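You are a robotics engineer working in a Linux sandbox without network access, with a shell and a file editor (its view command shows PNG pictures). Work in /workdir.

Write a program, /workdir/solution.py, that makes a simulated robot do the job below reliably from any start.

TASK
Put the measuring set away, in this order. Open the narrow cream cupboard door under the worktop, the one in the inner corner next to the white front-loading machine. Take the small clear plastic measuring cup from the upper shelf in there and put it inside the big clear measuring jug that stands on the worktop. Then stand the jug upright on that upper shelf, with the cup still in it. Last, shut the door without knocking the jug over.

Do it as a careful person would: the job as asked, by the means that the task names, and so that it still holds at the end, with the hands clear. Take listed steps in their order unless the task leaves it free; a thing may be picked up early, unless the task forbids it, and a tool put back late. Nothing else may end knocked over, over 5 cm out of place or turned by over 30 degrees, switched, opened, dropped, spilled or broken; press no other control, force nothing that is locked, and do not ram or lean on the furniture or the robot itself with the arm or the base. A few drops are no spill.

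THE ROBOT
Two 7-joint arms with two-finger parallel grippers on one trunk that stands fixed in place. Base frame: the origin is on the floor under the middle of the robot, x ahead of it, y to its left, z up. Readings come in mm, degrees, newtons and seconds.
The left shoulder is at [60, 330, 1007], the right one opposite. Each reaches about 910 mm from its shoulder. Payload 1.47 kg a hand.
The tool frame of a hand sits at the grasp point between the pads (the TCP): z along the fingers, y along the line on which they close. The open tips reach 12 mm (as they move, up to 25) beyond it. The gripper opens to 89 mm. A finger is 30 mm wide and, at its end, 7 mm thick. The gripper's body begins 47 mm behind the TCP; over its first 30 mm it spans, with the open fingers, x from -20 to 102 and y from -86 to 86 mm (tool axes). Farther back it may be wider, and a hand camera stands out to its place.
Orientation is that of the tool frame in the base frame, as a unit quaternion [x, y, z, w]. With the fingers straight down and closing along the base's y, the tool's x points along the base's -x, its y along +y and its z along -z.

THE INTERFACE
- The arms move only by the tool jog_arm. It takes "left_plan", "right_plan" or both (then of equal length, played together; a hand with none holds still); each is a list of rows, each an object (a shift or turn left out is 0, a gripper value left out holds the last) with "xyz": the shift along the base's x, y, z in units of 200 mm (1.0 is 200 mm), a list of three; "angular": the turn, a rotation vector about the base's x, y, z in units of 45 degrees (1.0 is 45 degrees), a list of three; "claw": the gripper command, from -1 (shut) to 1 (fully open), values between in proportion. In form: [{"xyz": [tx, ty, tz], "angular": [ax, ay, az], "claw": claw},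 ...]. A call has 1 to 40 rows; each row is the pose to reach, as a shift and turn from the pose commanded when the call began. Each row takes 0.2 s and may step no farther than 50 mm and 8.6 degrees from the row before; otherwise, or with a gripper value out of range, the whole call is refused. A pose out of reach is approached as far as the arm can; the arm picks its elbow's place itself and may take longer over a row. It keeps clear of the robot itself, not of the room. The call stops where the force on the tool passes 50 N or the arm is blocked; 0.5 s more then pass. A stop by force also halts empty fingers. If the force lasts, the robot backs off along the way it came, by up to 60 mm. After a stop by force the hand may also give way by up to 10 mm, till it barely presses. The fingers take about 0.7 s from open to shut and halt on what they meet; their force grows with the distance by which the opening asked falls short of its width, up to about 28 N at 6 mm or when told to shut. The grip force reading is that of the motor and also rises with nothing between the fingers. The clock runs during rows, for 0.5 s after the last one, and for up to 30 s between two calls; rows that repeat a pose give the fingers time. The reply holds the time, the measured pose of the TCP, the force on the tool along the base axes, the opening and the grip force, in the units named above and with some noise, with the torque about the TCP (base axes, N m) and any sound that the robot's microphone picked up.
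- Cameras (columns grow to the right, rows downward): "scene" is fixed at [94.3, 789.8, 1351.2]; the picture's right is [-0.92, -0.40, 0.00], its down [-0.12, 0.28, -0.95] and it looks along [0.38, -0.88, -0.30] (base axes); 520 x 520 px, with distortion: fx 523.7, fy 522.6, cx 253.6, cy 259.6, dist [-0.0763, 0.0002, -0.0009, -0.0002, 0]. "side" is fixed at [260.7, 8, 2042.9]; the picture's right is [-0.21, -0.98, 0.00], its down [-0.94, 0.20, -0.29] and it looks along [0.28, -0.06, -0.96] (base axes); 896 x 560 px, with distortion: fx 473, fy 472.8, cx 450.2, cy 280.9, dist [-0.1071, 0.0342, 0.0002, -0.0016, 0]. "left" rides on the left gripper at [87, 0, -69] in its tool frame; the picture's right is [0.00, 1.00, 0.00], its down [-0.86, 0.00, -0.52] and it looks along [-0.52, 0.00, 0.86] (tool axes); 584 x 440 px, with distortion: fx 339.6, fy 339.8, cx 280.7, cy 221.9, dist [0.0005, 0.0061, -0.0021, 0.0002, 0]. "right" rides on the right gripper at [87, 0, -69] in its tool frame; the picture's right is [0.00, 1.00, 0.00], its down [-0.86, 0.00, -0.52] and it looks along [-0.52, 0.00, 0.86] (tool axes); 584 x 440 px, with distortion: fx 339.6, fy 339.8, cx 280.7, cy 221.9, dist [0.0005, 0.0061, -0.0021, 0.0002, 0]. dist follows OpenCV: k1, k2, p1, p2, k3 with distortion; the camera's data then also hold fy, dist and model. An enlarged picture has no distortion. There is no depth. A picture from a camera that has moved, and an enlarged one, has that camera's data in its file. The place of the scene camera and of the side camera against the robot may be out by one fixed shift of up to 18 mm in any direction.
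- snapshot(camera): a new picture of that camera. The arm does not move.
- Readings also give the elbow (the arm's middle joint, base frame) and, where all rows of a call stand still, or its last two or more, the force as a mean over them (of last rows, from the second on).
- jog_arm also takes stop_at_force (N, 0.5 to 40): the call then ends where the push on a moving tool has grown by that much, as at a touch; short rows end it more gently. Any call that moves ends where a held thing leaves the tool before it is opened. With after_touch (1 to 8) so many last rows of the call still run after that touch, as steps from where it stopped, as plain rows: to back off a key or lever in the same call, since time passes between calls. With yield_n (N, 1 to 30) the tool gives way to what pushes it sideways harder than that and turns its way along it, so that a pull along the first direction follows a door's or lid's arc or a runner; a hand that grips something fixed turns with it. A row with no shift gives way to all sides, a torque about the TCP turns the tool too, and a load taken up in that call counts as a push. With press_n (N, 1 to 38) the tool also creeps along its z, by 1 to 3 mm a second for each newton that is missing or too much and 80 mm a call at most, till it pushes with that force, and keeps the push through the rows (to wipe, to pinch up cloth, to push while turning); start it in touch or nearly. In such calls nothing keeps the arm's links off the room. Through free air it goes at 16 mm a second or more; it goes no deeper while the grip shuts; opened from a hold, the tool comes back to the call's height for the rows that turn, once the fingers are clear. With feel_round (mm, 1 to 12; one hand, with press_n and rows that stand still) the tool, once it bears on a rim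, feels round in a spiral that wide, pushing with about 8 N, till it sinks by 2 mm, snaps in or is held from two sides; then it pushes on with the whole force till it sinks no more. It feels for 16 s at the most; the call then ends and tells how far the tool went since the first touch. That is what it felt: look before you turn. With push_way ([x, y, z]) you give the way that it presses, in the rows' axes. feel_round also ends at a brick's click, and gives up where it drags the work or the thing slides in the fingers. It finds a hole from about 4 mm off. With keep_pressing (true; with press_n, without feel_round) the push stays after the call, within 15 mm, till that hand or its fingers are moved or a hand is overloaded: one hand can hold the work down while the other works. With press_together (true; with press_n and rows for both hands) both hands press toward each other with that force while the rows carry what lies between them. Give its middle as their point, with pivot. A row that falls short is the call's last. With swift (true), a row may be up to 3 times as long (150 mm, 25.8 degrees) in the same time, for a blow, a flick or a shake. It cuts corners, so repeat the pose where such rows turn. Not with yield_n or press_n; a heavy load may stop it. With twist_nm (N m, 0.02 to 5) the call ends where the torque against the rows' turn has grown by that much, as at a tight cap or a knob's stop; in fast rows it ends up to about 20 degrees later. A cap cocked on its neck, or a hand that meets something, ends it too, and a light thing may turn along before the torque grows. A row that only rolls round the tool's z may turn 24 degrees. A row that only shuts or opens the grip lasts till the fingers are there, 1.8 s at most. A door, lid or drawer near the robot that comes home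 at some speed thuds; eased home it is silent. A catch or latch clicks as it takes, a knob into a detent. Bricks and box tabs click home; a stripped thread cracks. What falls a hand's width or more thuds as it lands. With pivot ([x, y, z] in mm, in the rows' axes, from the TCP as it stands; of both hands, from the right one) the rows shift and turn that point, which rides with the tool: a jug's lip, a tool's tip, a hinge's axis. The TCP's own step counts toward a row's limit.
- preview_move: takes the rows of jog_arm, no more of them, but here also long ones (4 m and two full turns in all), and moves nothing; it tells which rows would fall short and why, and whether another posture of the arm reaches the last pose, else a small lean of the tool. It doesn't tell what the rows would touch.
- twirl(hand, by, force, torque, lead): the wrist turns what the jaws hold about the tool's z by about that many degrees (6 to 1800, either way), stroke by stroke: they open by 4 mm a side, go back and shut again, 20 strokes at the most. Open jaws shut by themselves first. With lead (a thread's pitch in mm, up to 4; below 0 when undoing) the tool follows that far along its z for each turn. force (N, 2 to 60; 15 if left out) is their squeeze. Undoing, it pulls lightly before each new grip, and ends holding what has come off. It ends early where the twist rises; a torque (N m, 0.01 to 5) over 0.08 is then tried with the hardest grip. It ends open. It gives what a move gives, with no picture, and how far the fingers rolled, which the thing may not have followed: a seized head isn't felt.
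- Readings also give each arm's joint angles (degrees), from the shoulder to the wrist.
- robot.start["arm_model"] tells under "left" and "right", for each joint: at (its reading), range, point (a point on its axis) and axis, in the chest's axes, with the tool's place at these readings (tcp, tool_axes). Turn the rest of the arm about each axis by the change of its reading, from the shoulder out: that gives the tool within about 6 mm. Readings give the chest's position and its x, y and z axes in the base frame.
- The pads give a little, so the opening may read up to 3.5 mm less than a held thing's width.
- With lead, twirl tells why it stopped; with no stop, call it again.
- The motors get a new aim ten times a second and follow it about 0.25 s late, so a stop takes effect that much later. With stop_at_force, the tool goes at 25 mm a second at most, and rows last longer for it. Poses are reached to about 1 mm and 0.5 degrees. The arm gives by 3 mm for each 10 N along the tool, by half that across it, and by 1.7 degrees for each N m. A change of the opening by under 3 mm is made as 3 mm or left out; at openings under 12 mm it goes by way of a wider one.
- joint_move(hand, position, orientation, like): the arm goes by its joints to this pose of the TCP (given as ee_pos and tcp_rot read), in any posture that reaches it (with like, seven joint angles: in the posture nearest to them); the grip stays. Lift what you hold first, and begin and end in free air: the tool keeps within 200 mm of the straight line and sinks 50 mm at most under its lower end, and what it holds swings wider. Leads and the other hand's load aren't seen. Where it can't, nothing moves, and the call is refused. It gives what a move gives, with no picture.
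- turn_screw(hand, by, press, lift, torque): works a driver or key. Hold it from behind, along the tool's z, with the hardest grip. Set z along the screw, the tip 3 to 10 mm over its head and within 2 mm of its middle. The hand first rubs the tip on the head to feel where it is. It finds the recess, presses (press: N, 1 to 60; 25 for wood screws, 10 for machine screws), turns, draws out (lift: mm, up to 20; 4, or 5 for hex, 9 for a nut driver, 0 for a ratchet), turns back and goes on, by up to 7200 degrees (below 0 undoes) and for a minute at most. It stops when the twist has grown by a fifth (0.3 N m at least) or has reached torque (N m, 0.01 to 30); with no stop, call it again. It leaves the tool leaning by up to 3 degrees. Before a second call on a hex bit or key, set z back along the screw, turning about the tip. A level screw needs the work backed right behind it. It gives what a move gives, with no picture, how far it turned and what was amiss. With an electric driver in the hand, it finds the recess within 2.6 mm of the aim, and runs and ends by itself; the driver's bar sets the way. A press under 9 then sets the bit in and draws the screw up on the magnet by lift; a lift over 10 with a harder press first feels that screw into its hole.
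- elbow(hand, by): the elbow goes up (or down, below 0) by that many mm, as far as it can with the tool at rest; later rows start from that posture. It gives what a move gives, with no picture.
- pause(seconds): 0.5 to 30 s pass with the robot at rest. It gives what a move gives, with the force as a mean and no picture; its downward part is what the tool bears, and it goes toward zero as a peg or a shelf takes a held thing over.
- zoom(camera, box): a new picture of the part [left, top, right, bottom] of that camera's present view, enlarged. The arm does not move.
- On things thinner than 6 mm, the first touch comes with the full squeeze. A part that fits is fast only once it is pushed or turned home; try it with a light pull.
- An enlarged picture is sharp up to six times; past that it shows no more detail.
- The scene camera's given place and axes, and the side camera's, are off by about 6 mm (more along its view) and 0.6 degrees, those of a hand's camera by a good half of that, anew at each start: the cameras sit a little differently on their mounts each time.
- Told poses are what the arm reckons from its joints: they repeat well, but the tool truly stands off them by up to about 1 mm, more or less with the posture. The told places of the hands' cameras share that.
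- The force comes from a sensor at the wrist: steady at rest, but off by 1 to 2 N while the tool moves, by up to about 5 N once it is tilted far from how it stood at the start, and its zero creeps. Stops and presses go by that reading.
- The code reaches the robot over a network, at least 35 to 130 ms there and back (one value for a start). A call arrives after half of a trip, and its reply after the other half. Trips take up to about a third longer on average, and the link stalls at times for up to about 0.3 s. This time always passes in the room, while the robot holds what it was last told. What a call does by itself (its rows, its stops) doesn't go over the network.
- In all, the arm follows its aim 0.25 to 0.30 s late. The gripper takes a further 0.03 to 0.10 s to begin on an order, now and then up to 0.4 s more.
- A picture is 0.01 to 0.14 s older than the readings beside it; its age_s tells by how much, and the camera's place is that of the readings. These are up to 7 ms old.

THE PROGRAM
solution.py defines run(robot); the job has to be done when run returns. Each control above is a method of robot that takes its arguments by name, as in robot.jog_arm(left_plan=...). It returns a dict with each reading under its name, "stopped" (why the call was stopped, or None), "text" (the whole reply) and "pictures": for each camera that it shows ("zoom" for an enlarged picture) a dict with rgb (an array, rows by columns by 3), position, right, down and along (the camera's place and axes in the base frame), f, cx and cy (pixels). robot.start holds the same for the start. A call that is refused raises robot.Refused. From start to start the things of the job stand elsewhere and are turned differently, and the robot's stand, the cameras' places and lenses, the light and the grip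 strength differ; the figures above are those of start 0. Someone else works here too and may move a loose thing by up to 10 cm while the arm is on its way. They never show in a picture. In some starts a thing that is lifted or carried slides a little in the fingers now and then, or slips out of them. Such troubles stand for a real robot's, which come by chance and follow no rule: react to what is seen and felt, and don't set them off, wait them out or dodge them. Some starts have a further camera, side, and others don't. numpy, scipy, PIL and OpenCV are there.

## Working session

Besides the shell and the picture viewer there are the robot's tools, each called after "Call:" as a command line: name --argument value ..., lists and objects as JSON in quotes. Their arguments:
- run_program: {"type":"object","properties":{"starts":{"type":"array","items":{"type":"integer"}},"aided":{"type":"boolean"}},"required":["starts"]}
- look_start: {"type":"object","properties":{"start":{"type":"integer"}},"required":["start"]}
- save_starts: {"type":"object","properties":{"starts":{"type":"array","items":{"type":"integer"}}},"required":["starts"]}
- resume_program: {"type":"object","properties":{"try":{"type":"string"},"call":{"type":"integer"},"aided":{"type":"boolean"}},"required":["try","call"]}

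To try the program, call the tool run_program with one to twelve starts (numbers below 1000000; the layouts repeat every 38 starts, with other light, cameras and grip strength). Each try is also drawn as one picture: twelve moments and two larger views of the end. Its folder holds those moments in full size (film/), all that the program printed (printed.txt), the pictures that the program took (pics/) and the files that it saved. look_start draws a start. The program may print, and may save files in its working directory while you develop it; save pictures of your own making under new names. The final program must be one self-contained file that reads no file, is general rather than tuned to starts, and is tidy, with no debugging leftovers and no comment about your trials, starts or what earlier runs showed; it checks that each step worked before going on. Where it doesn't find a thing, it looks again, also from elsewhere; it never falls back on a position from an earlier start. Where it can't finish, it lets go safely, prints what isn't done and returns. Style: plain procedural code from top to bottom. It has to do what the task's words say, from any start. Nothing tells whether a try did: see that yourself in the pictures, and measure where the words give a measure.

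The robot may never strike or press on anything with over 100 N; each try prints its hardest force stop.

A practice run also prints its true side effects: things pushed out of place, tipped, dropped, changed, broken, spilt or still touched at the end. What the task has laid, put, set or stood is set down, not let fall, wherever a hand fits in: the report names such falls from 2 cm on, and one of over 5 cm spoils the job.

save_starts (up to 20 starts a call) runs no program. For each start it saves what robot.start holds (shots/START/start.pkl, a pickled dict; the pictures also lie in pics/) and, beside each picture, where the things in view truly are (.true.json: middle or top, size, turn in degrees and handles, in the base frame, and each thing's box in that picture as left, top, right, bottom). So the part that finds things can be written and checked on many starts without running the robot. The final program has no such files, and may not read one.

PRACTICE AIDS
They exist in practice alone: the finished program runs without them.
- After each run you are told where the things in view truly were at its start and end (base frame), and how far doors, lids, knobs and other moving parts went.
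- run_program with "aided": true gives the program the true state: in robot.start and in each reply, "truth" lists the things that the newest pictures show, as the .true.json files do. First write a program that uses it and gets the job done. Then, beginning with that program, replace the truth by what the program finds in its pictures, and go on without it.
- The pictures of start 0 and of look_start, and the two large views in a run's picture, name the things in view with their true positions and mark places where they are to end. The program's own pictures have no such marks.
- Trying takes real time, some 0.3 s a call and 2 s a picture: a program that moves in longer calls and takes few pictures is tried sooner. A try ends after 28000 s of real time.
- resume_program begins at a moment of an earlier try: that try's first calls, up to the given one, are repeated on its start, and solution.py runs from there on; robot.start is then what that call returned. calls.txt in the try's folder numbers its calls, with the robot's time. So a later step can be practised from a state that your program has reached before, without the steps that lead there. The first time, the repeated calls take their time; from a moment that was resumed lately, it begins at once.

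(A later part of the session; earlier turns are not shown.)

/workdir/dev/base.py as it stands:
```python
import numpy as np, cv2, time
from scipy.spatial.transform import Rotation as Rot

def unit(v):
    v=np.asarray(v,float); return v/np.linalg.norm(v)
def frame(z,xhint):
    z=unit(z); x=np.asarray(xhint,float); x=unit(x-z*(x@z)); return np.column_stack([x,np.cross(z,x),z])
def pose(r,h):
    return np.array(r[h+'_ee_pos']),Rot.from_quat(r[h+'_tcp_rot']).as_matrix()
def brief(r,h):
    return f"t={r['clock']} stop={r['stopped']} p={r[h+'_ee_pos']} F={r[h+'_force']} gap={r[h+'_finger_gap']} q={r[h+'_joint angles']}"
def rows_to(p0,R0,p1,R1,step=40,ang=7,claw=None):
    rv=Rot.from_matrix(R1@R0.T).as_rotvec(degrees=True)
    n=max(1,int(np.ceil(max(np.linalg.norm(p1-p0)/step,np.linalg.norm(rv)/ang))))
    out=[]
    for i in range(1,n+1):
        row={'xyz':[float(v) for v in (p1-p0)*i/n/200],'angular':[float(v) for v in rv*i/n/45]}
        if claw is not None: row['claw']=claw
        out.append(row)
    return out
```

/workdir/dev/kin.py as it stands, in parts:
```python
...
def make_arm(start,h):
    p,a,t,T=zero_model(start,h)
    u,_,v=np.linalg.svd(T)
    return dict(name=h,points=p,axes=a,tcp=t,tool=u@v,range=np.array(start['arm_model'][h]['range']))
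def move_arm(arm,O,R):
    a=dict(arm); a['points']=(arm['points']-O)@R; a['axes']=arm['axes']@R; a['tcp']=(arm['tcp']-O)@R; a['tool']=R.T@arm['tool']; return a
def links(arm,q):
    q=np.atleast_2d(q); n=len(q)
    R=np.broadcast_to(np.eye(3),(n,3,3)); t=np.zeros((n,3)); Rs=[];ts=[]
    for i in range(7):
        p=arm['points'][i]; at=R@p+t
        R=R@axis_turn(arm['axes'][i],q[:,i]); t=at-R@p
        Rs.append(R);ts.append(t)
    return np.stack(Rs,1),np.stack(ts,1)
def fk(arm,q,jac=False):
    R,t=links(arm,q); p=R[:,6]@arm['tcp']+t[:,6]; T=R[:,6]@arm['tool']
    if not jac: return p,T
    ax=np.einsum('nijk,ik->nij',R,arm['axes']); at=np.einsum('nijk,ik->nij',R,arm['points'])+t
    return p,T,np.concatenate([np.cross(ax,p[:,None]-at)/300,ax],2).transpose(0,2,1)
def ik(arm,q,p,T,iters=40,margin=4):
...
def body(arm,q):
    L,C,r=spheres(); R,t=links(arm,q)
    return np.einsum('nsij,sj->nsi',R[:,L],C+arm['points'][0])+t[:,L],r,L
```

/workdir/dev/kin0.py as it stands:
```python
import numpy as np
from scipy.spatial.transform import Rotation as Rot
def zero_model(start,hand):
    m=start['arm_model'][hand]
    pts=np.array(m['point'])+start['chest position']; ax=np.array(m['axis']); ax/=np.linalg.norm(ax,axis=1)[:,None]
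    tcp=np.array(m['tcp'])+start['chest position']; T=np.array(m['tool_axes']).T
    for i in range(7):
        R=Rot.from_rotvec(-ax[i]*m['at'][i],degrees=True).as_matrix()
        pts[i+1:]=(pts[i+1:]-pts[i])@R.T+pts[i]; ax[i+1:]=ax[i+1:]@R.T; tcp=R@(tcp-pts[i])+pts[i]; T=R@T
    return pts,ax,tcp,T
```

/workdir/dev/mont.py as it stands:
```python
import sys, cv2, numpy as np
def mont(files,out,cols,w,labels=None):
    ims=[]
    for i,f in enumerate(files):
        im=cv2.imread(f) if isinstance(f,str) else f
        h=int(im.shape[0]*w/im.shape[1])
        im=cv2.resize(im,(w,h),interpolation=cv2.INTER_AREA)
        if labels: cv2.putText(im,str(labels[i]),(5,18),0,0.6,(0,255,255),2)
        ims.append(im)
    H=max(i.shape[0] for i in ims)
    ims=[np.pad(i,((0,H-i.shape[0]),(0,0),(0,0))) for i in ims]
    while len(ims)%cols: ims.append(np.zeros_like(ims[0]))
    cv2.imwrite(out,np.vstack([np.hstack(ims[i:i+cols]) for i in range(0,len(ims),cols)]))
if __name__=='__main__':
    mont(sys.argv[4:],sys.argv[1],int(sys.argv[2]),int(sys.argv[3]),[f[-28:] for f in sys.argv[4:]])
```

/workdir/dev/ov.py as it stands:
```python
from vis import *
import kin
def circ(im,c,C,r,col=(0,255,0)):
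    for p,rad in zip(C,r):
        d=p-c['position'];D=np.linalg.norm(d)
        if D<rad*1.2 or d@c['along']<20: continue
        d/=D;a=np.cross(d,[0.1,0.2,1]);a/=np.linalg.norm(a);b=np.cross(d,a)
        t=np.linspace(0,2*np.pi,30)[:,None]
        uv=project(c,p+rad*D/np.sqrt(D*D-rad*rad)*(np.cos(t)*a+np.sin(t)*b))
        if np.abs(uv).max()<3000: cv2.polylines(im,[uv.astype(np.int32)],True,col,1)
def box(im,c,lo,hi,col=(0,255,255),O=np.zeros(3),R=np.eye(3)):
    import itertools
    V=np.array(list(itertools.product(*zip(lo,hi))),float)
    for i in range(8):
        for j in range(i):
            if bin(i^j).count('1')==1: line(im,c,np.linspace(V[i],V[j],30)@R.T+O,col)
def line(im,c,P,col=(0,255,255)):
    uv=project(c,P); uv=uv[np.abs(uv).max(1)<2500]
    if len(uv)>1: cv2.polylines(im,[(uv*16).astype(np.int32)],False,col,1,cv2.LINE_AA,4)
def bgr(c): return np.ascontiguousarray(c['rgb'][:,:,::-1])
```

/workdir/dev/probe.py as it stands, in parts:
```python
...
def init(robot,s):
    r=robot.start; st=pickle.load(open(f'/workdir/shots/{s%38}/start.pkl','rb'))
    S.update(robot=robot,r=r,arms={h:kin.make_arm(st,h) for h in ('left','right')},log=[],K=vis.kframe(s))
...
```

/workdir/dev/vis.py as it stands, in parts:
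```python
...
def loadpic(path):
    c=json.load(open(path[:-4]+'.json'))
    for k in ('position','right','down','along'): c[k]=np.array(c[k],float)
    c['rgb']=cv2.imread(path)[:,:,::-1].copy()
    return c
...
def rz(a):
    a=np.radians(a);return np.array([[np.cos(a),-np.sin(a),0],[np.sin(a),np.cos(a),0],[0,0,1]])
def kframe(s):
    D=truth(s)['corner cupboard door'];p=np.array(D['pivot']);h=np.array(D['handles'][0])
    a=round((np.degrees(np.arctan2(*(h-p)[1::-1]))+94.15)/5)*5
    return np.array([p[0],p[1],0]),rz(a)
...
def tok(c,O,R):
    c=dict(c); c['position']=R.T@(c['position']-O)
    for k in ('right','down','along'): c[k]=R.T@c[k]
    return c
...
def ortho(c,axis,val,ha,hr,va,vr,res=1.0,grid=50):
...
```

View /workdir/dev/m1.png

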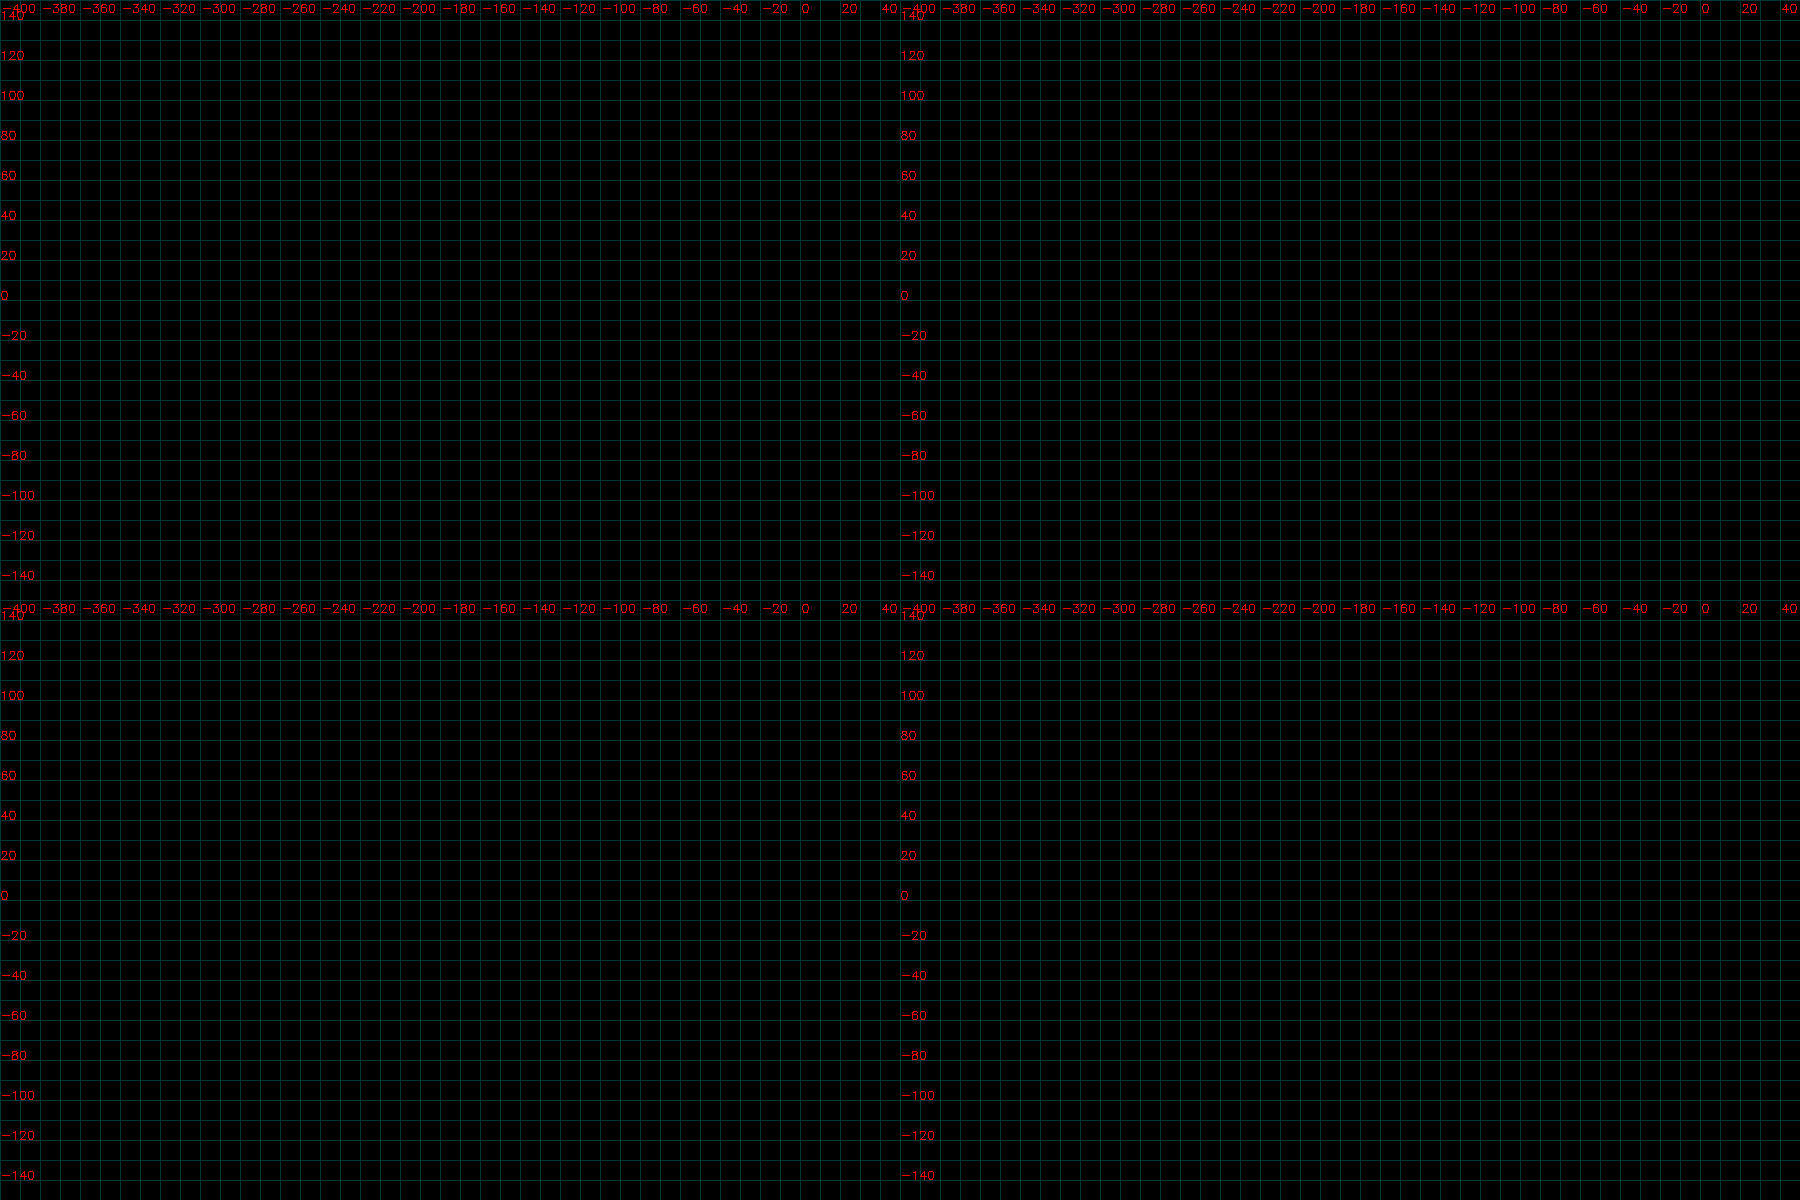

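```bash
cd /workdir/dev && python3 - <<'E'
from ov import *
from base import *
p=np.array([559.3,200,1300.2]);T=frame([1,0,0],[0,0,1])
a=tok(loadpic('../runs/003_start0/pics/006_scene.png'),p,T);b=tok(loadpic('../runs/003_start0/pics/005_side.png'),p,T)
print(a['position'],b['position'])
cv2.imwrite('m1.png',np.hstack([ortho(a,1,0,2,(-360,50),0,(150,-100),res=0.5,grid=20),ortho(b,0,0,2,(-360,50),1,(125,-125),res=0.5,grid=20)]))
E
```

```text
[  51.  -589.8 -465. ] [ 742.7  192.  -298.6]
```

View /workdir/dev/m1.png

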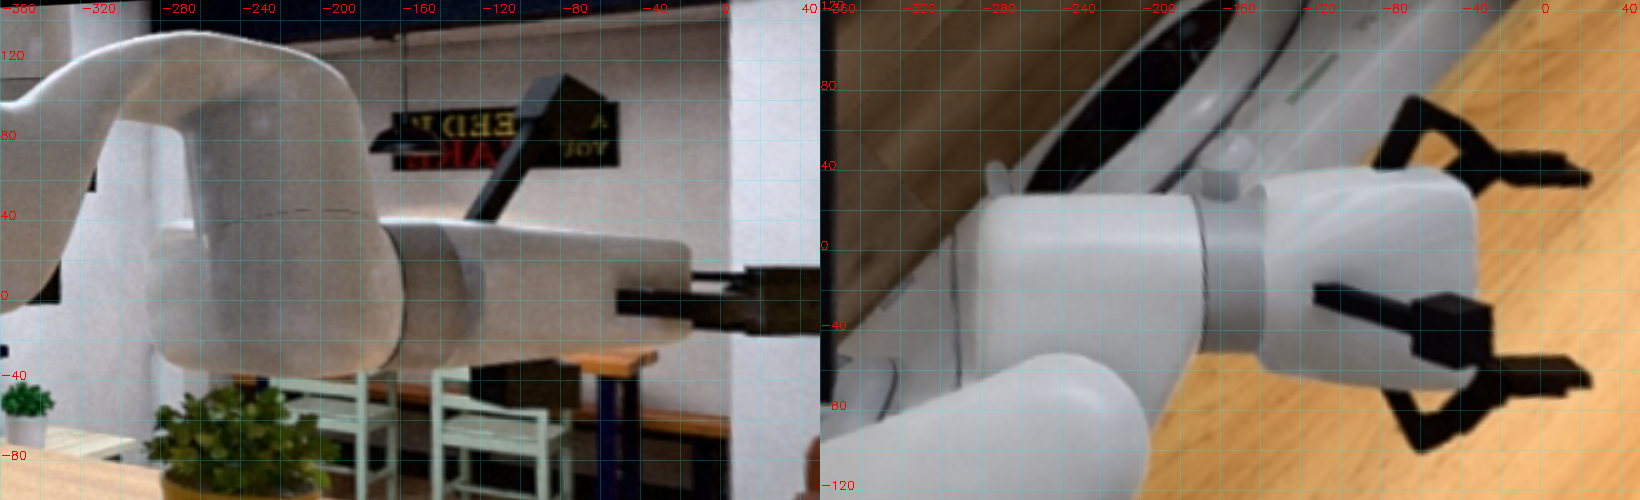

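```bash
cd /workdir/dev && cat > core0.py <<'E'
import numpy as np, cv2, time
from scipy.spatial.transform import Rotation as Rot
from base import unit, frame, brief
from kin import make_arm, move_arm, links, fk, ik
from vis import rz
LINKS=[(0,(0,0,-110),(0,0,0),48),(0,(0,50,0),(0,50,0),50),
(1,(0,75,0),(0,75,100),50),(1,(0,35,115),(0,0,125),48),(1,(0,0,165),(0,0,200),46),
(2,(25,10,245),(52,20,293),46),(2,(52,-25,293),(52,-25,293),46),
(3,(52,-65,293),(0,-55,375),44),(3,(-15,-25,395),(-15,-25,395),42),(3,(-25,0,410),(-25,0,500),41),
(4,(-25,-25,535),(-25,-58,585),32),
(5,(-25,-48,635),(-25,38,635),41),(5,(-62,15,650),(-62,15,650),40),(5,(-101,0,625),(-101,0,720),41)]
HAND=[(0,14,-130,40),(0,-14,-130,40),(0,24,-98,33),(0,-24,-98,33),(0,32,-68,24),(0,-32,-68,24),(0,0,-68,24),(-38,0,-108,27),(94,0,-81,22),(62,0,-105,14)]
def link_balls():
    out=[]
    for l,a,b,r in LINKS:
        n=int(np.ceil(np.linalg.norm(np.subtract(a,b))/r))+1
        out+=[(l,*c,r) for c in np.linspace(a,b,n)]
    return np.array(out)
BALLS=link_balls()
def hand_balls(gap):
    tip=25-13*(gap/89)**2
    f=[]
    for s in (1,-1):
        f+=[(x,s*(gap/2+3),tip-7,7) for x in (-8,8)]+[(x,s*(gap/2+5),tip-27,10) for x in (-6,6)]+[(0,s*(gap/2+12),tip-55,15),(0,s*(gap/2+28),tip-80,15)]
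    return np.array(HAND+f,float)
def balls(arm,q,gap):
    R,t=links(arm,q);L=BALLS[:,0].astype(int)
    C=np.einsum('nsij,sj->nsi',R[:,L],BALLS[:,1:4]+arm['points'][0])+t[:,L]
    H=hand_balls(gap); Hc=(H[:,:3]@arm['tool'].T+arm['tcp'])@R[:,6].transpose(0,2,1)+t[:,6,None]
    return np.concatenate([C,Hc],1).astype(np.float32),np.r_[BALLS[:,4],H[:,3]].astype(np.float32),np.r_[L,np.full(len(H),6)]
def box(lo,hi,R=None,O=None): return (np.add(lo,hi)/2,np.subtract(hi,lo)/2,R,O)
def boxdist(C,b):
    c,h,R,O=b
    if R is not None: C=(C-O.astype(np.float32))@R.astype(np.float32)
    d=[np.abs(C[...,i]-np.float32(c[i]))-np.float32(h[i]) for i in range(3)]
    return np.sqrt(sum(np.maximum(x,0)**2 for x in d))+np.minimum(np.maximum(np.maximum(d[0],d[1]),d[2]),0)
def pairs(A,ra,B,rb):
    d=(A**2).sum(-1)[...,:,None]+(B**2).sum(-1)[...,None,:]-2*A@np.swapaxes(B,-1,-2)
    return (np.sqrt(np.maximum(d,0))-ra[:,None]-rb).min((-1,-2))
def room(W):
    B=[box((-22,-1095,894),(690,700,936)),box((-2500,42,0),(0,700,936)),box((-1300,-25,0),(0,700,870)),box((-1300,-60,200),(-100,700,720)),
       box((-2500,320,1380),(700,700,2400)),box((-2500,620,0),(700,900,2400)),box((-230,380,900),(60,620,1200)),
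       box((0,-1070,0),(600,-360,900)),box((0,-10,0),(600,700,900)),box((-40,-850,830),(0,-400,875))]
    B+=W.get('extra',[])
    B.append(box((0,-368,170),(20,0,892),rz(-W['door']),np.zeros(3)))
    return B
def trunk(W):
    R=W['R'].T;O=-R@W['O']
    return [box((-110,-465,675),(165,465,740),R,O),box((-90,-90,0),(90,90,700),R,O),box((-110,-30,700),(-50,30,1600),R,O),box((-120,-90,1480),(30,90,1640),R,O)]
def clearance(W,h,q,gap,parts=False):
    C,r,L=balls(W['arms'][h],q,gap); m=L>=1
    env=np.min([(boxdist(C[:,m],b)-r[m]).min(1) for b in room(W)],0)
    own=np.min([(boxdist(C[:,m],b)-r[m]).min(1) for b in trunk(W)],0)-15
    o='left' if h=='right' else 'right'
    D,rd,_=balls(W['arms'][o],joints(W,o),89)
    oth=pairs(C,r,D[0],rd)-25
    s1=pairs(C[:,L>=5],r[L>=5],C[:,L<=1],r[L<=1])-15
    s2=pairs(C[:,L==6],r[L==6],C[:,(L==2)|(L==3)],r[(L==2)|(L==3)])
    if parts: return env,own,oth,s1,s2
    return np.min([env,own,oth,s1,s2],0)
def joints(W,h): return np.array(W['r'][h+'_joint angles'])
def pose(W,h):
    return W['R'].T@(np.array(W['r'][h+'_ee_pos'])-W['O']),W['R'].T@Rot.from_quat(W['r'][h+'_tcp_rot']).as_matrix()
def small_turn(M): return 0.5*np.stack([M[...,2,1]-M[...,1,2],M[...,0,2]-M[...,2,0],M[...,1,0]-M[...,0,1]],-1)
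def track(arm,q,P,T):
    q=np.array(np.broadcast_to(q,(len(P),7)));out=[];ease=[]
    for k in range(P.shape[1]):
        for i in range(2):
            p,t,J=fk(arm,q,True)
            e=np.concatenate([(P[:,k]-p)/300,small_turn(T[:,k]@t.transpose(0,2,1))],1)
            M=np.linalg.inv(J@J.transpose(0,2,1)+1e-4*np.eye(6))
            q=q+np.degrees(J.transpose(0,2,1)@M@e[...,None])[...,0].clip(-20,20)
        out.append(q);ease.append(np.einsum('nii->n',M)**-0.5)
    return np.stack(out,1),np.stack(ease,1)
def margins(W,h,Q,ease,gap):
    a=W['arms'][h]
    c=clearance(W,h,Q.reshape(-1,7),gap).reshape(Q.shape[:2])
    lim=np.minimum(Q-a['range'][:,0],a['range'][:,1]-Q).min(-1)
    return c,np.minimum(2*(lim-5),(ease-0.06)*400)
def line(p0,T0,p1,T1,step=30,ang=6):
    rv=Rot.from_matrix(T1@T0.T).as_rotvec()
    n=max(1,int(np.ceil(max(np.linalg.norm(p1-p0)/step,np.degrees(np.linalg.norm(rv))/ang))))
    s=np.arange(1,n+1)[:,None]/n
    return p0+s*(p1-p0),Rot.from_rotvec(s*rv).as_matrix()@T0
def postures(W,h,P,T,gap,n=150,slack=0):
    a=W['arms'][h]; Q,ok=ik(a,W['rng'].uniform(*a['range'].T,(n,7)),P[0],T[0],iters=25)
    Q=Q[ok]
    if not len(Q): return Q,np.zeros(0)
    Qs,e=track(a,Q,np.broadcast_to(P,(len(Q),)+P.shape),np.broadcast_to(T,(len(Q),)+T.shape))
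    c,k=margins(W,h,Qs,e,gap); s=np.minimum(c+slack,k).min(1); o=np.argsort(-s)
    return Q[o],s[o]
def route(W,h,P,T,gap,slack=0,want=25,N=120,rounds=8,gap2=None):
    a=W['arms'][h];q0=joints(W,h);rng=W['rng'];gap2=gap if gap2 is None else gap2
    G,s=postures(W,h,P,T,gap2,300,slack)
    if not len(G): return None
    want=min(want,s[0]-4); G=G[s>=want-4]
    d=np.linalg.norm((G-q0)*[2,2,2,2,1,1,.5],axis=1); w=np.exp(-d/80); 
    u=np.linspace(0,1,41)[1:,None]; best=None
    for it in range(rounds):
        g=G[rng.choice(len(G),N,p=w/w.sum())]; v=rng.normal(size=(N,2,7))*rng.uniform(0,40,(N,1,1))
        if best is not None:
            k=rng.integers(0,len(eg),N//2); g[:N//2]=eg[k]; v[:N//2]=ev[k]+rng.normal(size=(N//2,2,7))*8
        Q=q0+(g-q0)[:,None]*u+v[:,:1]*np.sin(np.pi*u)+0.5*v[:,1:]*np.sin(2*np.pi*u)
        p,t=fk(a,Q.reshape(-1,7)); p=p.reshape(N,-1,3);t=t.reshape(N,-1,3,3)
        Qs,e=track(a,q0,np.concatenate([p,np.broadcast_to(P,(N,)+P.shape)],1),np.concatenate([t,np.broadcast_to(T,(N,)+T.shape)],1))
        c,k=margins(W,h,Qs[:,:40],e[:,:40],gap);c2,k2=margins(W,h,Qs[:,40:],e[:,40:],gap2)
        m=np.minimum(np.minimum(c,k).min(1),np.minimum(c2+slack,k2).min(1))
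        sc=np.minimum(m,want+5)-np.abs(np.diff(Qs[:,:40],axis=1)).max(-1).sum(1)/60
        o=np.argsort(-sc);eg,ev=g[o[:6]],v[o[:6]];i=o[0]
        if best is None or sc[i]>best[0]: best=(sc[i],m[i],p[i],t[i],Qs[i])
        if best[1]>=want: break
    print('route',h,'rounds',it+1,'margin %.0f'%best[1],'want %.0f'%want,'q',best[4][39].round(),best[4][-1].round())
    return best
def play(W,h,P,T,claw=None,step=45,ang=8,**kw):
    p,t=pose(W,h);PP=[];TT=[]
    for a,b in zip(P,T):
        x,y=line(p,t,a,b,step,ang);PP+=list(x);TT+=list(y);p,t=a,b
    for i in range(0,len(PP),40):
        p,t=pose(W,h);rows=[]
        for a,b in zip(PP[i:i+40],TT[i:i+40]):
            row={'xyz':(W['R']@(a-p)/200).tolist(),'angular':(W['R']@Rot.from_matrix(b@t.T).as_rotvec(degrees=True)/45).tolist()}
            if claw is not None: row['claw']=claw
            rows.append(row)
        W['r']=r=W['robot'].jog_arm(**{h+'_plan':rows},**kw)
        print(f"t={r['clock']} {r['stopped']} p={pose(W,h)[0].round(1)} F={(W['R'].T@r[h+'_force']).round(1)} gap={r[h+'_finger_gap']} q={np.round(r[h+'_joint angles'])}",[l for l in r['text'].split('\n') if ':' not in l or 'sound' in l or 'hear' in l])
        if r['stopped']: break
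    return r
def go(W,h,p,T=None,step=30,**kw):
    p0,T0=pose(W,h); return play(W,h,*line(p0,T0,np.array(p,float),T0 if T is None else T,step),**kw)
def grip(W,h,gap):
    W['r']=r=W['robot'].jog_arm(**{h+'_plan':[{'claw':gap/44.5-1}]}); print('gap',r[h+'_finger_gap'],r[h+'_finger_force'],(W['R'].T@r[h+'_force']).round(1)); return r
def travel(W,h,P,T,gap=89,**kw):
    P=np.reshape(P,(-1,3)).astype(float);T=np.reshape(T,(-1,3,3))
    b=route(W,h,P,T,gap,**kw)
    if b is None or b[1]<3: print('NO ROUTE'); return False
    play(W,h,b[2],b[3],claw=gap/44.5-1); return True
def tool(yaw,pitch,roll):
    return rz(yaw)@Rot.from_rotvec([0,np.radians(pitch),0]).as_matrix()@frame([1,0,0],[0,0,1])@rz(roll)
def camat(c,target,roll=0):
    d=unit(np.subtract(target,c))
    T=frame(d,[0,0,1] if abs(d[2])<.999 else [1,0,0])@rz(roll)@Rot.from_rotvec([0,np.radians(31.2),0]).as_matrix()
    return np.array(c)-T@[87,0,-69],T
def world(s,robot=None):
    import pickle,vis
    st=pickle.load(open(f'/workdir/shots/{s%38}/start.pkl','rb'));O,R=vis.kframe(s)
    return dict(robot=robot,r=robot.start if robot else st,O=O,R=R,arms={h:move_arm(make_arm(st,h),O,R) for h in ('left','right')},door=0,rng=np.random.default_rng(0),log=[],extra=[box((-30,-700,900),(500,150,1170))])
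def shot(W,c,b=None):
    import pickle,vis
    r=W['robot'].snapshot(camera=c) if b is None else W['robot'].zoom(camera=c,box=[int(x) for x in b])
    s=vis.tok(list(r['pictures'].values())[0],W['O'],W['R'])
    W['log'].append((W['r'],s,r.get('truth'))); pickle.dump(W['log'],open('log.pkl','wb')); return s,r.get('truth')
KNOB=np.array([-24,-331,852.])
def door_path(yaw0,yaw1,pitch,roll,a0=0,a1=70):
    A=np.linspace(a0,a1,15);Y=np.linspace(yaw0,yaw1,15)
    T=np.array([tool(y,pitch,roll) for y in Y]);P=np.array([rz(-a)@KNOB for a in A])-14*T[:,:,2]
    return np.vstack([P[0]-70*T[0,:,2],P[0]-35*T[0,:,2],P,P[-1]-25*T[-1,:,2],P[-1]-50*T[-1,:,2]]),np.concatenate([T[:1],T[:1],T,T[-1:],T[-1:]])
E
cat > t1.py <<'E'
from core0 import *
import itertools
for s in (0,2,26,9):
    W=world(s);W['door']=0;W['extra']=[];t=time.time()
    import core0
    old=core0.room; core0.room=lambda W:old(W)[:-1]
    for h in ('left','right'):
        res=[]
        for y0,y1,pi,ro in itertools.product((-25,0,25),(-25,-45,-70),(0,20),(0,90,-90)):
            G,sc=postures(W,h,*door_path(y0,y1,pi,ro),32,60,slack=20)
            if len(G): res.append((round(sc[0]),int((sc>20).sum()),y0,y1,pi,ro))
        print(s,h,sorted(res,key=lambda r:(-r[1],-r[0]))[:7])
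    core0.room=old
    print(time.time()-t)
E
OMP_NUM_THREADS=1 python3 t1.py
```

```text
0 left [(-3, 0, -25, -25, 20, 90), (-3, 0, 0, -25, 20, 90), (-5, 0, -25, -25, 20, 0), (-12, 0, -25, -25, 20, -90), (-16, 0, -25, -45, 20, -90), (-20, 0, -25, -45, 20, 90), (-26, 0, -25, -45, 20, 0)]
0 right [(16, 0, 25, -45, 0, -90), (15, 0, 0, -45, 20, -90), (15, 0, 0, -70, 0, -90), (15, 0, 25, -45, 0, 0), (15, 0, 25, -45, 0, 90), (13, 0, 0, -45, 20, 0), (11, 0, -25, -70, 20, 90)]
4.479153394699097
2 left [(-3, 0, -25, -25, 20, 90), (-3, 0, 0, -25, 20, 90), (-3, 0, 25, -25, 20, 90), (-4, 0, 25, -25, 20, -90), (-5, 0, -25, -25, 20, 0), (-5, 0, 0, -25, 20, 0), (-12, 0, -25, -25, 20, -90)]
2 right [(15, 0, 25, -70, 0, -90), (11, 0, 25, -45, 20, 0), (11, 0, 25, -45, 20, -90), (10, 0, 0, -45, 20, 0), (10, 0, 0, -45, 20, -90), (9, 0, 25, -45, 20, 90), (8, 0, 0, -45, 20, 90)]
4.278592109680176
26 left [(-29, 0, -25, -45, 0, 90), (-29, 0, 25, -45, 20, 0), (-29, 0, 25, -45, 20, 90), (-34, 0, 25, -45, 20, -90), (-39, 0, 25, -25, 0, 90), (-39, 0, 25, -25, 0, -90), (-42, 0, -25, -45, 20, -90)]
26 right [(-17, 0, -25, -70, 0, -90), (-20, 0, 0, -70, 20, 90), (-24, 0, 0, -70, 20, 0), (-30, 0, -25, -70, 20, 0), (-39, 0, -25, -45, 0, -90), (-40, 0, -25, -45, 0, 0), (-42, 0, 25, -25, 0, 0)]
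4.217095613479614
9 left [(5, 0, 0, -25, 0, 90), (-3, 0, -25, -25, 20, 90), (-3, 0, 0, -25, 20, 90), (-5, 0, -25, -25, 20, 0), (-5, 0, 0, -25, 20, 0), (-12, 0, -25, -25, 20, -90), (-12, 0, 0, -25, 20, -90)]
9 right [(14, 0, 0, -45, 20, 0), (14, 0, 0, -45, 20, -90), (13, 0, 0, -25, 20, -90), (12, 0, 0, -25, 20, 90), (12, 0, 0, -45, 20, 90), (9, 0, 25, -70, 20, 0), (9, 0, 25, -70, 20, -90)]
3.9667608737945557
```

```bash
cd /workdir && cat > solution.py <<'E'
import sys; sys.path.insert(0,'/workdir/dev')
from core0 import *
import core0
def run(robot):
    W=world(0,robot)
    go(W,'left',[-480,-100,1330])
    old=core0.room; core0.room=lambda W:old(W)[:-1]+[box((0,-400,0),(500,0,900))]
    P,T=door_path(10,-45,0,-90)
    if not travel(W,'right',P,T,gap=52,gap2=32,slack=20): return
    core0.room=old
    shot(W,'right')
    go(W,'right',P[2],T[2],step=10)
    grip(W,'right',0)
    shot(W,'scene',[180,250,380,450])
    play(W,'right',P[3:5],T[3:5],step=4)
    play(W,'right',P[5:11],T[5:11],step=10)
    play(W,'right',P[11:-2],T[11:-2],step=10)
    grip(W,'right',52)
    play(W,'right',P[-2:],T[-2:],step=15)
    W['door']=70
    print(shot(W,'scene')[1]); shot(W,'side'); shot(W,'left')
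E
```

```text
(no output)
```

Call:
run_program --starts '[0]' --aided true

```text
start 0: the program ran to its end; ended at 2 s after 1 calls; force stops 0; side effects: none; picture: runs/008_start0/film.png
truly, at the start (base frame, mm): corner cupboard door middle [604.0, -120.0, 530.0], turned to 0.0 degrees (shut 0.0, open 72.0); measuring jug middle [779.0, -139.0, 1008.0], turned 95.0 degrees; potted thyme middle [558.0, -431.0, 1046.0], turned -135.0 degrees
truly, at the end (base frame, mm): corner cupboard door middle [604.0, -120.0, 530.0], turned to 0.0 degrees (shut 0.0, open 72.0); measuring jug middle [779.0, -139.0, 1008.0], turned 95.0 degrees; potted thyme middle [558.0, -431.0, 1046.0], turned -135.0 degrees
truly, parts that move: corner cupboard door turns from 0 (shut) to 72 (open) degrees: 0 at the start, 0 to 0 on the way, 0 at the end
t=2.5 None p=[-480.5  -99.7 1329.4] F=[ 0.2  0.2 -0.3] gap=88.8 q=[  34.  -18.  -15.   68.   -6.  129. -163.] []
route right rounds 1 margin -11 want -12 q [ 99.  32. -33. 140. -71.  77.  74.] [ 62. 116. -50.   8. -25. 157.   8.]
NO ROUTE
```

```bash
cd /workdir; d=$(ls -d runs/* | tail -1); head -c 1500 $d/printed.txt; python3 dev/mont.py dev/m1.png 3 584 $(ls $d/pics/*.png | grep -v 000_)
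```

```text
t=2.5 None p=[-480.5  -99.7 1329.4] F=[ 0.2  0.2 -0.3] gap=88.8 q=[  34.  -18.  -15.   68.   -6.  129. -163.] []
route right rounds 1 margin -11 want -12 q [ 99.  32. -33. 140. -71.  77.  74.] [ 62. 116. -50.   8. -25. 157.   8.]
NO ROUTETraceback (most recent call last):
  File "/workdir/dev/mont.py", line 15, in <module>
    mont(sys.argv[4:],sys.argv[1],int(sys.argv[2]),int(sys.argv[3]),[f[-28:] for f in sys.argv[4:]])
    ~~~~^^^^^^^^^^^^^^^^^^^^^^^^^^^^^^^^^^^^^^^^^^^^^^^^^^^^^^^^^^^^^^^^^^^^^^^^^^^^^^^^^^^^^^^^^^^^
  File "/workdir/dev/mont.py", line 10, in mont
    H=max(i.shape[0] for i in ims)
ValueError: max() iterable argument is empty
```

View /workdir/dev/m1.png

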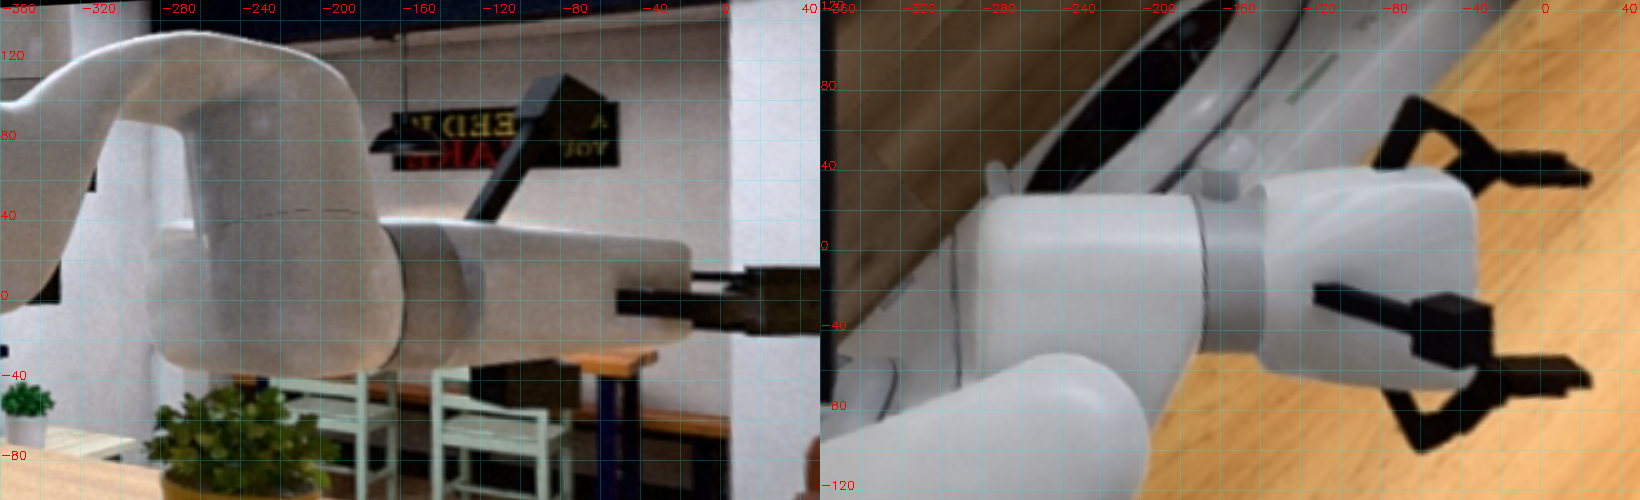

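```bash
cd /workdir/dev && python3 - <<'E'
import re
s=open('core0.py').read()
s=s.replace("""    env=np.min([(boxdist(C[:,m],b)-r[m]).min(1) for b in room(W)],0)""","""    re=r.copy(); re[-12:]-=20; re[-22:-12]-=10
    env=np.min([(boxdist(C[:,m],b)-re[m]).min(1) for b in room(W)],0)""")
open('core0.py','w').write(s)
E
cat > t1.py <<'E'
from core0 import *
import itertools,core0
old=core0.room; core0.room=lambda W:old(W)[:-1]+[box((0,-400,0),(500,0,900))]
for s in (0,26):
    W=world(s);t=time.time()
    for h in ('left','right'):
        W['r']['left_joint angles']=[0,-40,0,40,0,60,0];W['r']['right_joint angles']=[-30,-40,0,40,0,60,0]
        res=[]
        for y0,y1,pi,ro in itertools.product((-10,15,40),(-10,-30,-50),(0,20,35),(0,90,-90,180)):
            P,T=door_path(y0,y1,pi,ro)
            G,sc=postures(W,h,P,T,32,60)
            if len(G): res.append((round(sc[0]),int((sc>15).sum()),y0,y1,pi,ro,G[0],P,T))
        for r in sorted(res,key=lambda r:(-r[1],-r[0]))[:5]:
            Q,e=track(W['arms'][h],r[6],r[7][None],r[8][None])
            print(s,h,r[:6],r[6].round(),Q[0,-1].round(),[int(x.min()) for x in clearance(W,h,Q[0],32,True)],e.min().round(3))
E
OMP_NUM_THREADS=1 python3 t1.py
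```

```text
0 left (20, 4, -10, -10, 35, 90) [ -26.   61.   80.  124. -131.   34.  -10.] [-100.   48.   84.  147. -154.  -14.  -14.] [20, 152, 176, 150, 170] 0.23
0 left (16, 1, 15, -10, 35, 180) [ -12.   65.   87.  126. -129.   73.  -81.] [-100.   47.   83.  148. -150.  -14. -109.] [16, 126, 158, 129, 163] 0.223
0 left (14, 0, -10, -10, 35, 180) [-80. -24. 133. 119. 140.  15.  54.] [-100.   60.  107.  152.  126.  -17.   -8.] [22, 13, 133, 93, 161] 0.125
0 left (11, 0, 40, -10, 35, 180) [  11.   65.   83.  109. -119.   98.  -66.] [-100.   47.   83.  148. -151.  -14. -108.] [10, 112, 69, 115, 132] 0.218
0 left (4, 0, -10, -10, 35, 0) [ -4.  49.  74. 129.  45. -44. -74.] [-117.   53.  107.  174.   12.   -1.  -81.] [5, 137, 186, 28, 115] 0.174
0 right (16, 4, 15, -50, 35, 180) [ 67. -11. -19. 152. -76.  60. -46.] [ 73.  77. -26.  23. -11. 124. -34.] [25, 76, 41, 100, 91] 0.101
0 right (17, 1, 15, -50, 35, 90) [  83.  -13.  -34.  152.  -78.   63. -135.] [ 54.  77.  12.  24. -10. 123. -84.] [19, 99, 43, 120, 74] 0.102
0 right (17, 1, 15, -50, 35, -90) [ 152.   43. -105.  158.  -31.   24.   14.] [ 76.  80. -31.  24. -11. 123.  46.] [19, 35, 19, 100, 93] 0.103
0 right (11, 0, 15, -10, 20, 0) [ 92.   2. -34. 152. -82.  70. 151.] [ 80.  81. -49.  28.  -1. 112. 113.] [27, 96, 24, 121, 115] 0.088
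0 right (10, 0, 15, -10, 20, 90) [ -64.   -3.  122.  152.  -81.   69. -119.] [ -97.  -82.  130.   29.   -1.  110. -158.] [26, 60, 21, 114, 98] 0.084
26 left (-39, 0, -10, -50, 35, 0) [-103.   73.  106.  174. -130.   57.   87.] [-159.   51.   75.  136. -186.  -66.   62.] [-38, 82, 369, -39, 94] 0.126
26 left (-46, 0, 15, -30, 20, -90) [-136.    9. -171.  164. -101.   61. -116.] [ -96.   42. -110.  186. -108.   28. -106.] [26, 36, 265, -46, 176] 0.012
26 left (-46, 0, 15, -30, 20, 180) [-136.    9. -171.  164. -101.   61.  -26.] [ -94.   42. -111.  187. -107.   28.  -16.] [27, -6, 265, -46, 181] 0.012
26 left (-47, 0, 15, -30, 20, 90) [-136.    9. -171.  164. -101.   61.   64.] [ -74.   42. -110.  188. -106.   28.   74.] [26, 18, 257, -47, 176] 0.012
26 left (-48, 0, 15, -30, 20, 0) [-136.    9. -171.  164. -101.   61.  154.] [ -78.   42. -107.  187. -106.   27.  164.] [27, 24, 259, -48, 181] 0.012
26 right (-51, 0, 40, -10, 0, 90) [ 61.  58.   1. 122.  21. -90.  89.] [ 113.  101.  -12.   19.   80. -110.   25.] [-15, -46, -50, 180, 3] 0.063
26 right (-53, 0, 40, -10, 0, 0) [  1. 109.  73. 123. -25. -88. -87.] [ 96. 103. 139.  14. -21. -88. -76.] [12, -53, -49, 160, 8] 0.052
26 right (-55, 0, 15, -10, 0, 90) [123.  89. -55.  97. 111. -36.  77.] [  97.  104.    6.   12.   72. -110.   22.] [32, -38, -54, 177, 3] 0.026
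26 right (-55, 0, 15, -10, 0, 180) [122.  89. -54.  97. 109. -37. 167.] [  96.  104.    7.   12.   73. -110.  112.] [29, -39, -55, 232, 0] 0.026
26 right (-58, 0, 40, -10, 0, -90) [-109.  -58.  170.  123.   25.  -87.  -82.] [ -67. -101.  168.   20.   82. -119. -154.] [30, -43, -42, 209, -17] 0.06
```

```bash
cd /workdir/dev && cat > fake0.py <<'E'
import pickle,sys,copy,importlib.util,os
from core0 import *
class Fake:
    class Refused(Exception): pass
    def __init__(s,n,state=None):
        s.start=pickle.load(open(f'/workdir/shots/{n}/start.pkl','rb'));s.arms={h:make_arm(s.start,h) for h in ('left','right')}
        if state: s.start.update({k:v for k,v in state.items() if k!='pictures'})
        s.r=dict(s.start)
    def jog_arm(s,**kw):
        r=dict(s.r)
        for h in s.arms:
            if h+'_plan' not in kw: continue
            rows=kw[h+'_plan'];p=np.array(r[h+'_ee_pos']);T=Rot.from_quat(r[h+'_tcp_rot']).as_matrix()
            P=np.array([p+200*np.array(x.get('xyz',[0,0,0])) for x in rows]);TT=np.array([Rot.from_rotvec(45.*np.array(x.get('angular',[0,0,0])),degrees=True).as_matrix()@T for x in rows])
            Q,e=track(s.arms[h],r[h+'_joint angles'],P[None],TT[None]);p,T=fk(s.arms[h],Q[0,-1])
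            r[h+'_joint angles']=Q[0,-1].tolist();r[h+'_ee_pos']=p[0].tolist();r[h+'_tcp_rot']=Rot.from_matrix(T[0]).as_quat().tolist();r['clock']=round(r['clock']+.2*len(rows)+.5,1)
        s.r=r;return r
    def snapshot(s,camera,box=None): return {'pictures':{camera:s.start['pictures'][camera]}}
    zoom=snapshot
if __name__=='__main__':
    sys.path.insert(0,'/workdir');import solution
    st=pickle.load(open(sys.argv[2],'rb'))[-1][0] if len(sys.argv)>2 else None
    os.chdir('/tmp');solution.run(Fake(int(sys.argv[1]),st))
E
cat > ../solution.py <<'E'
import sys; sys.path.insert(0,'/workdir/dev')
from core0 import *
import core0
def run(robot):
    W=world(0,robot)
    old=core0.room; core0.room=lambda W:old(W)[:-1]+[box((0,-400,0),(500,0,900))]
    P,T=door_path(-10,-15,35,90)
    if not travel(W,'left',P,T,gap=52,gap2=32): return
    core0.room=old
    shot(W,'left')
    go(W,'left',P[2],T[2],step=10)
    grip(W,'left',0)
    shot(W,'scene',[180,250,380,450])
    play(W,'left',P[3:5],T[3:5],step=4)
    play(W,'left',P[5:11],T[5:11],step=10)
    play(W,'left',P[11:-2],T[11:-2],step=10)
    grip(W,'left',52)
    play(W,'left',P[-2:],T[-2:],step=15)
    W['door']=70
    print(shot(W,'scene')[1]); shot(W,'side'); shot(W,'right')
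E
time OMP_NUM_THREADS=1 python3 fake0.py 0
```

```text
route left rounds 8 margin 8 want 16 q [ 51.  18.   1. 114. 165.   7. 104.] [ 23. -22. -25. 163.  82.  39. 138.]
t=8.5 None p=[-318.    95.2 1263. ] F=[0. 0. 0.] gap=88.8 q=[  9.  -1. -31.  90.  61.  91.  -3.] []
t=17.0 None p=[ -91.8 -319.1  900.2] F=[0. 0. 0.] gap=88.8 q=[ 52.  18.   1. 114. 164.   7. 104.] []
t=19.1 None p=[ -35.3 -329.   860. ] F=[0. 0. 0.] gap=88.8 q=[ 53.  31.   0. 100. 165.   7. 104.] []
gap 88.8 0.0 [0. 0. 0.]
t=23.5 None p=[ -92.4 -319.7  860. ] F=[0. 0. 0.] gap=88.8 q=[ 52.  22.  -0. 115. 166.  12. 102.] []
t=27.6 None p=[-242.3 -235.6  860. ] F=[0. 0. 0.] gap=88.8 q=[ 44.  -3.  -3. 150. 144.  25. 113.] []
t=31.7 None p=[-330.3  -87.7  860. ] F=[0. 0. 0.] gap=88.8 q=[ 29.  -9. -23. 158.  98.  39. 128.] []
gap 88.8 0.0 [0. 0. 0.]
t=33.7 None p=[-369.9  -77.1  888.7] F=[0. 0. 0.] gap=88.8 q=[ 23. -22. -26. 163.  82.  38. 138.] []
None
real	0m3.169s
user	0m2.697s
sys	0m0.429s
```

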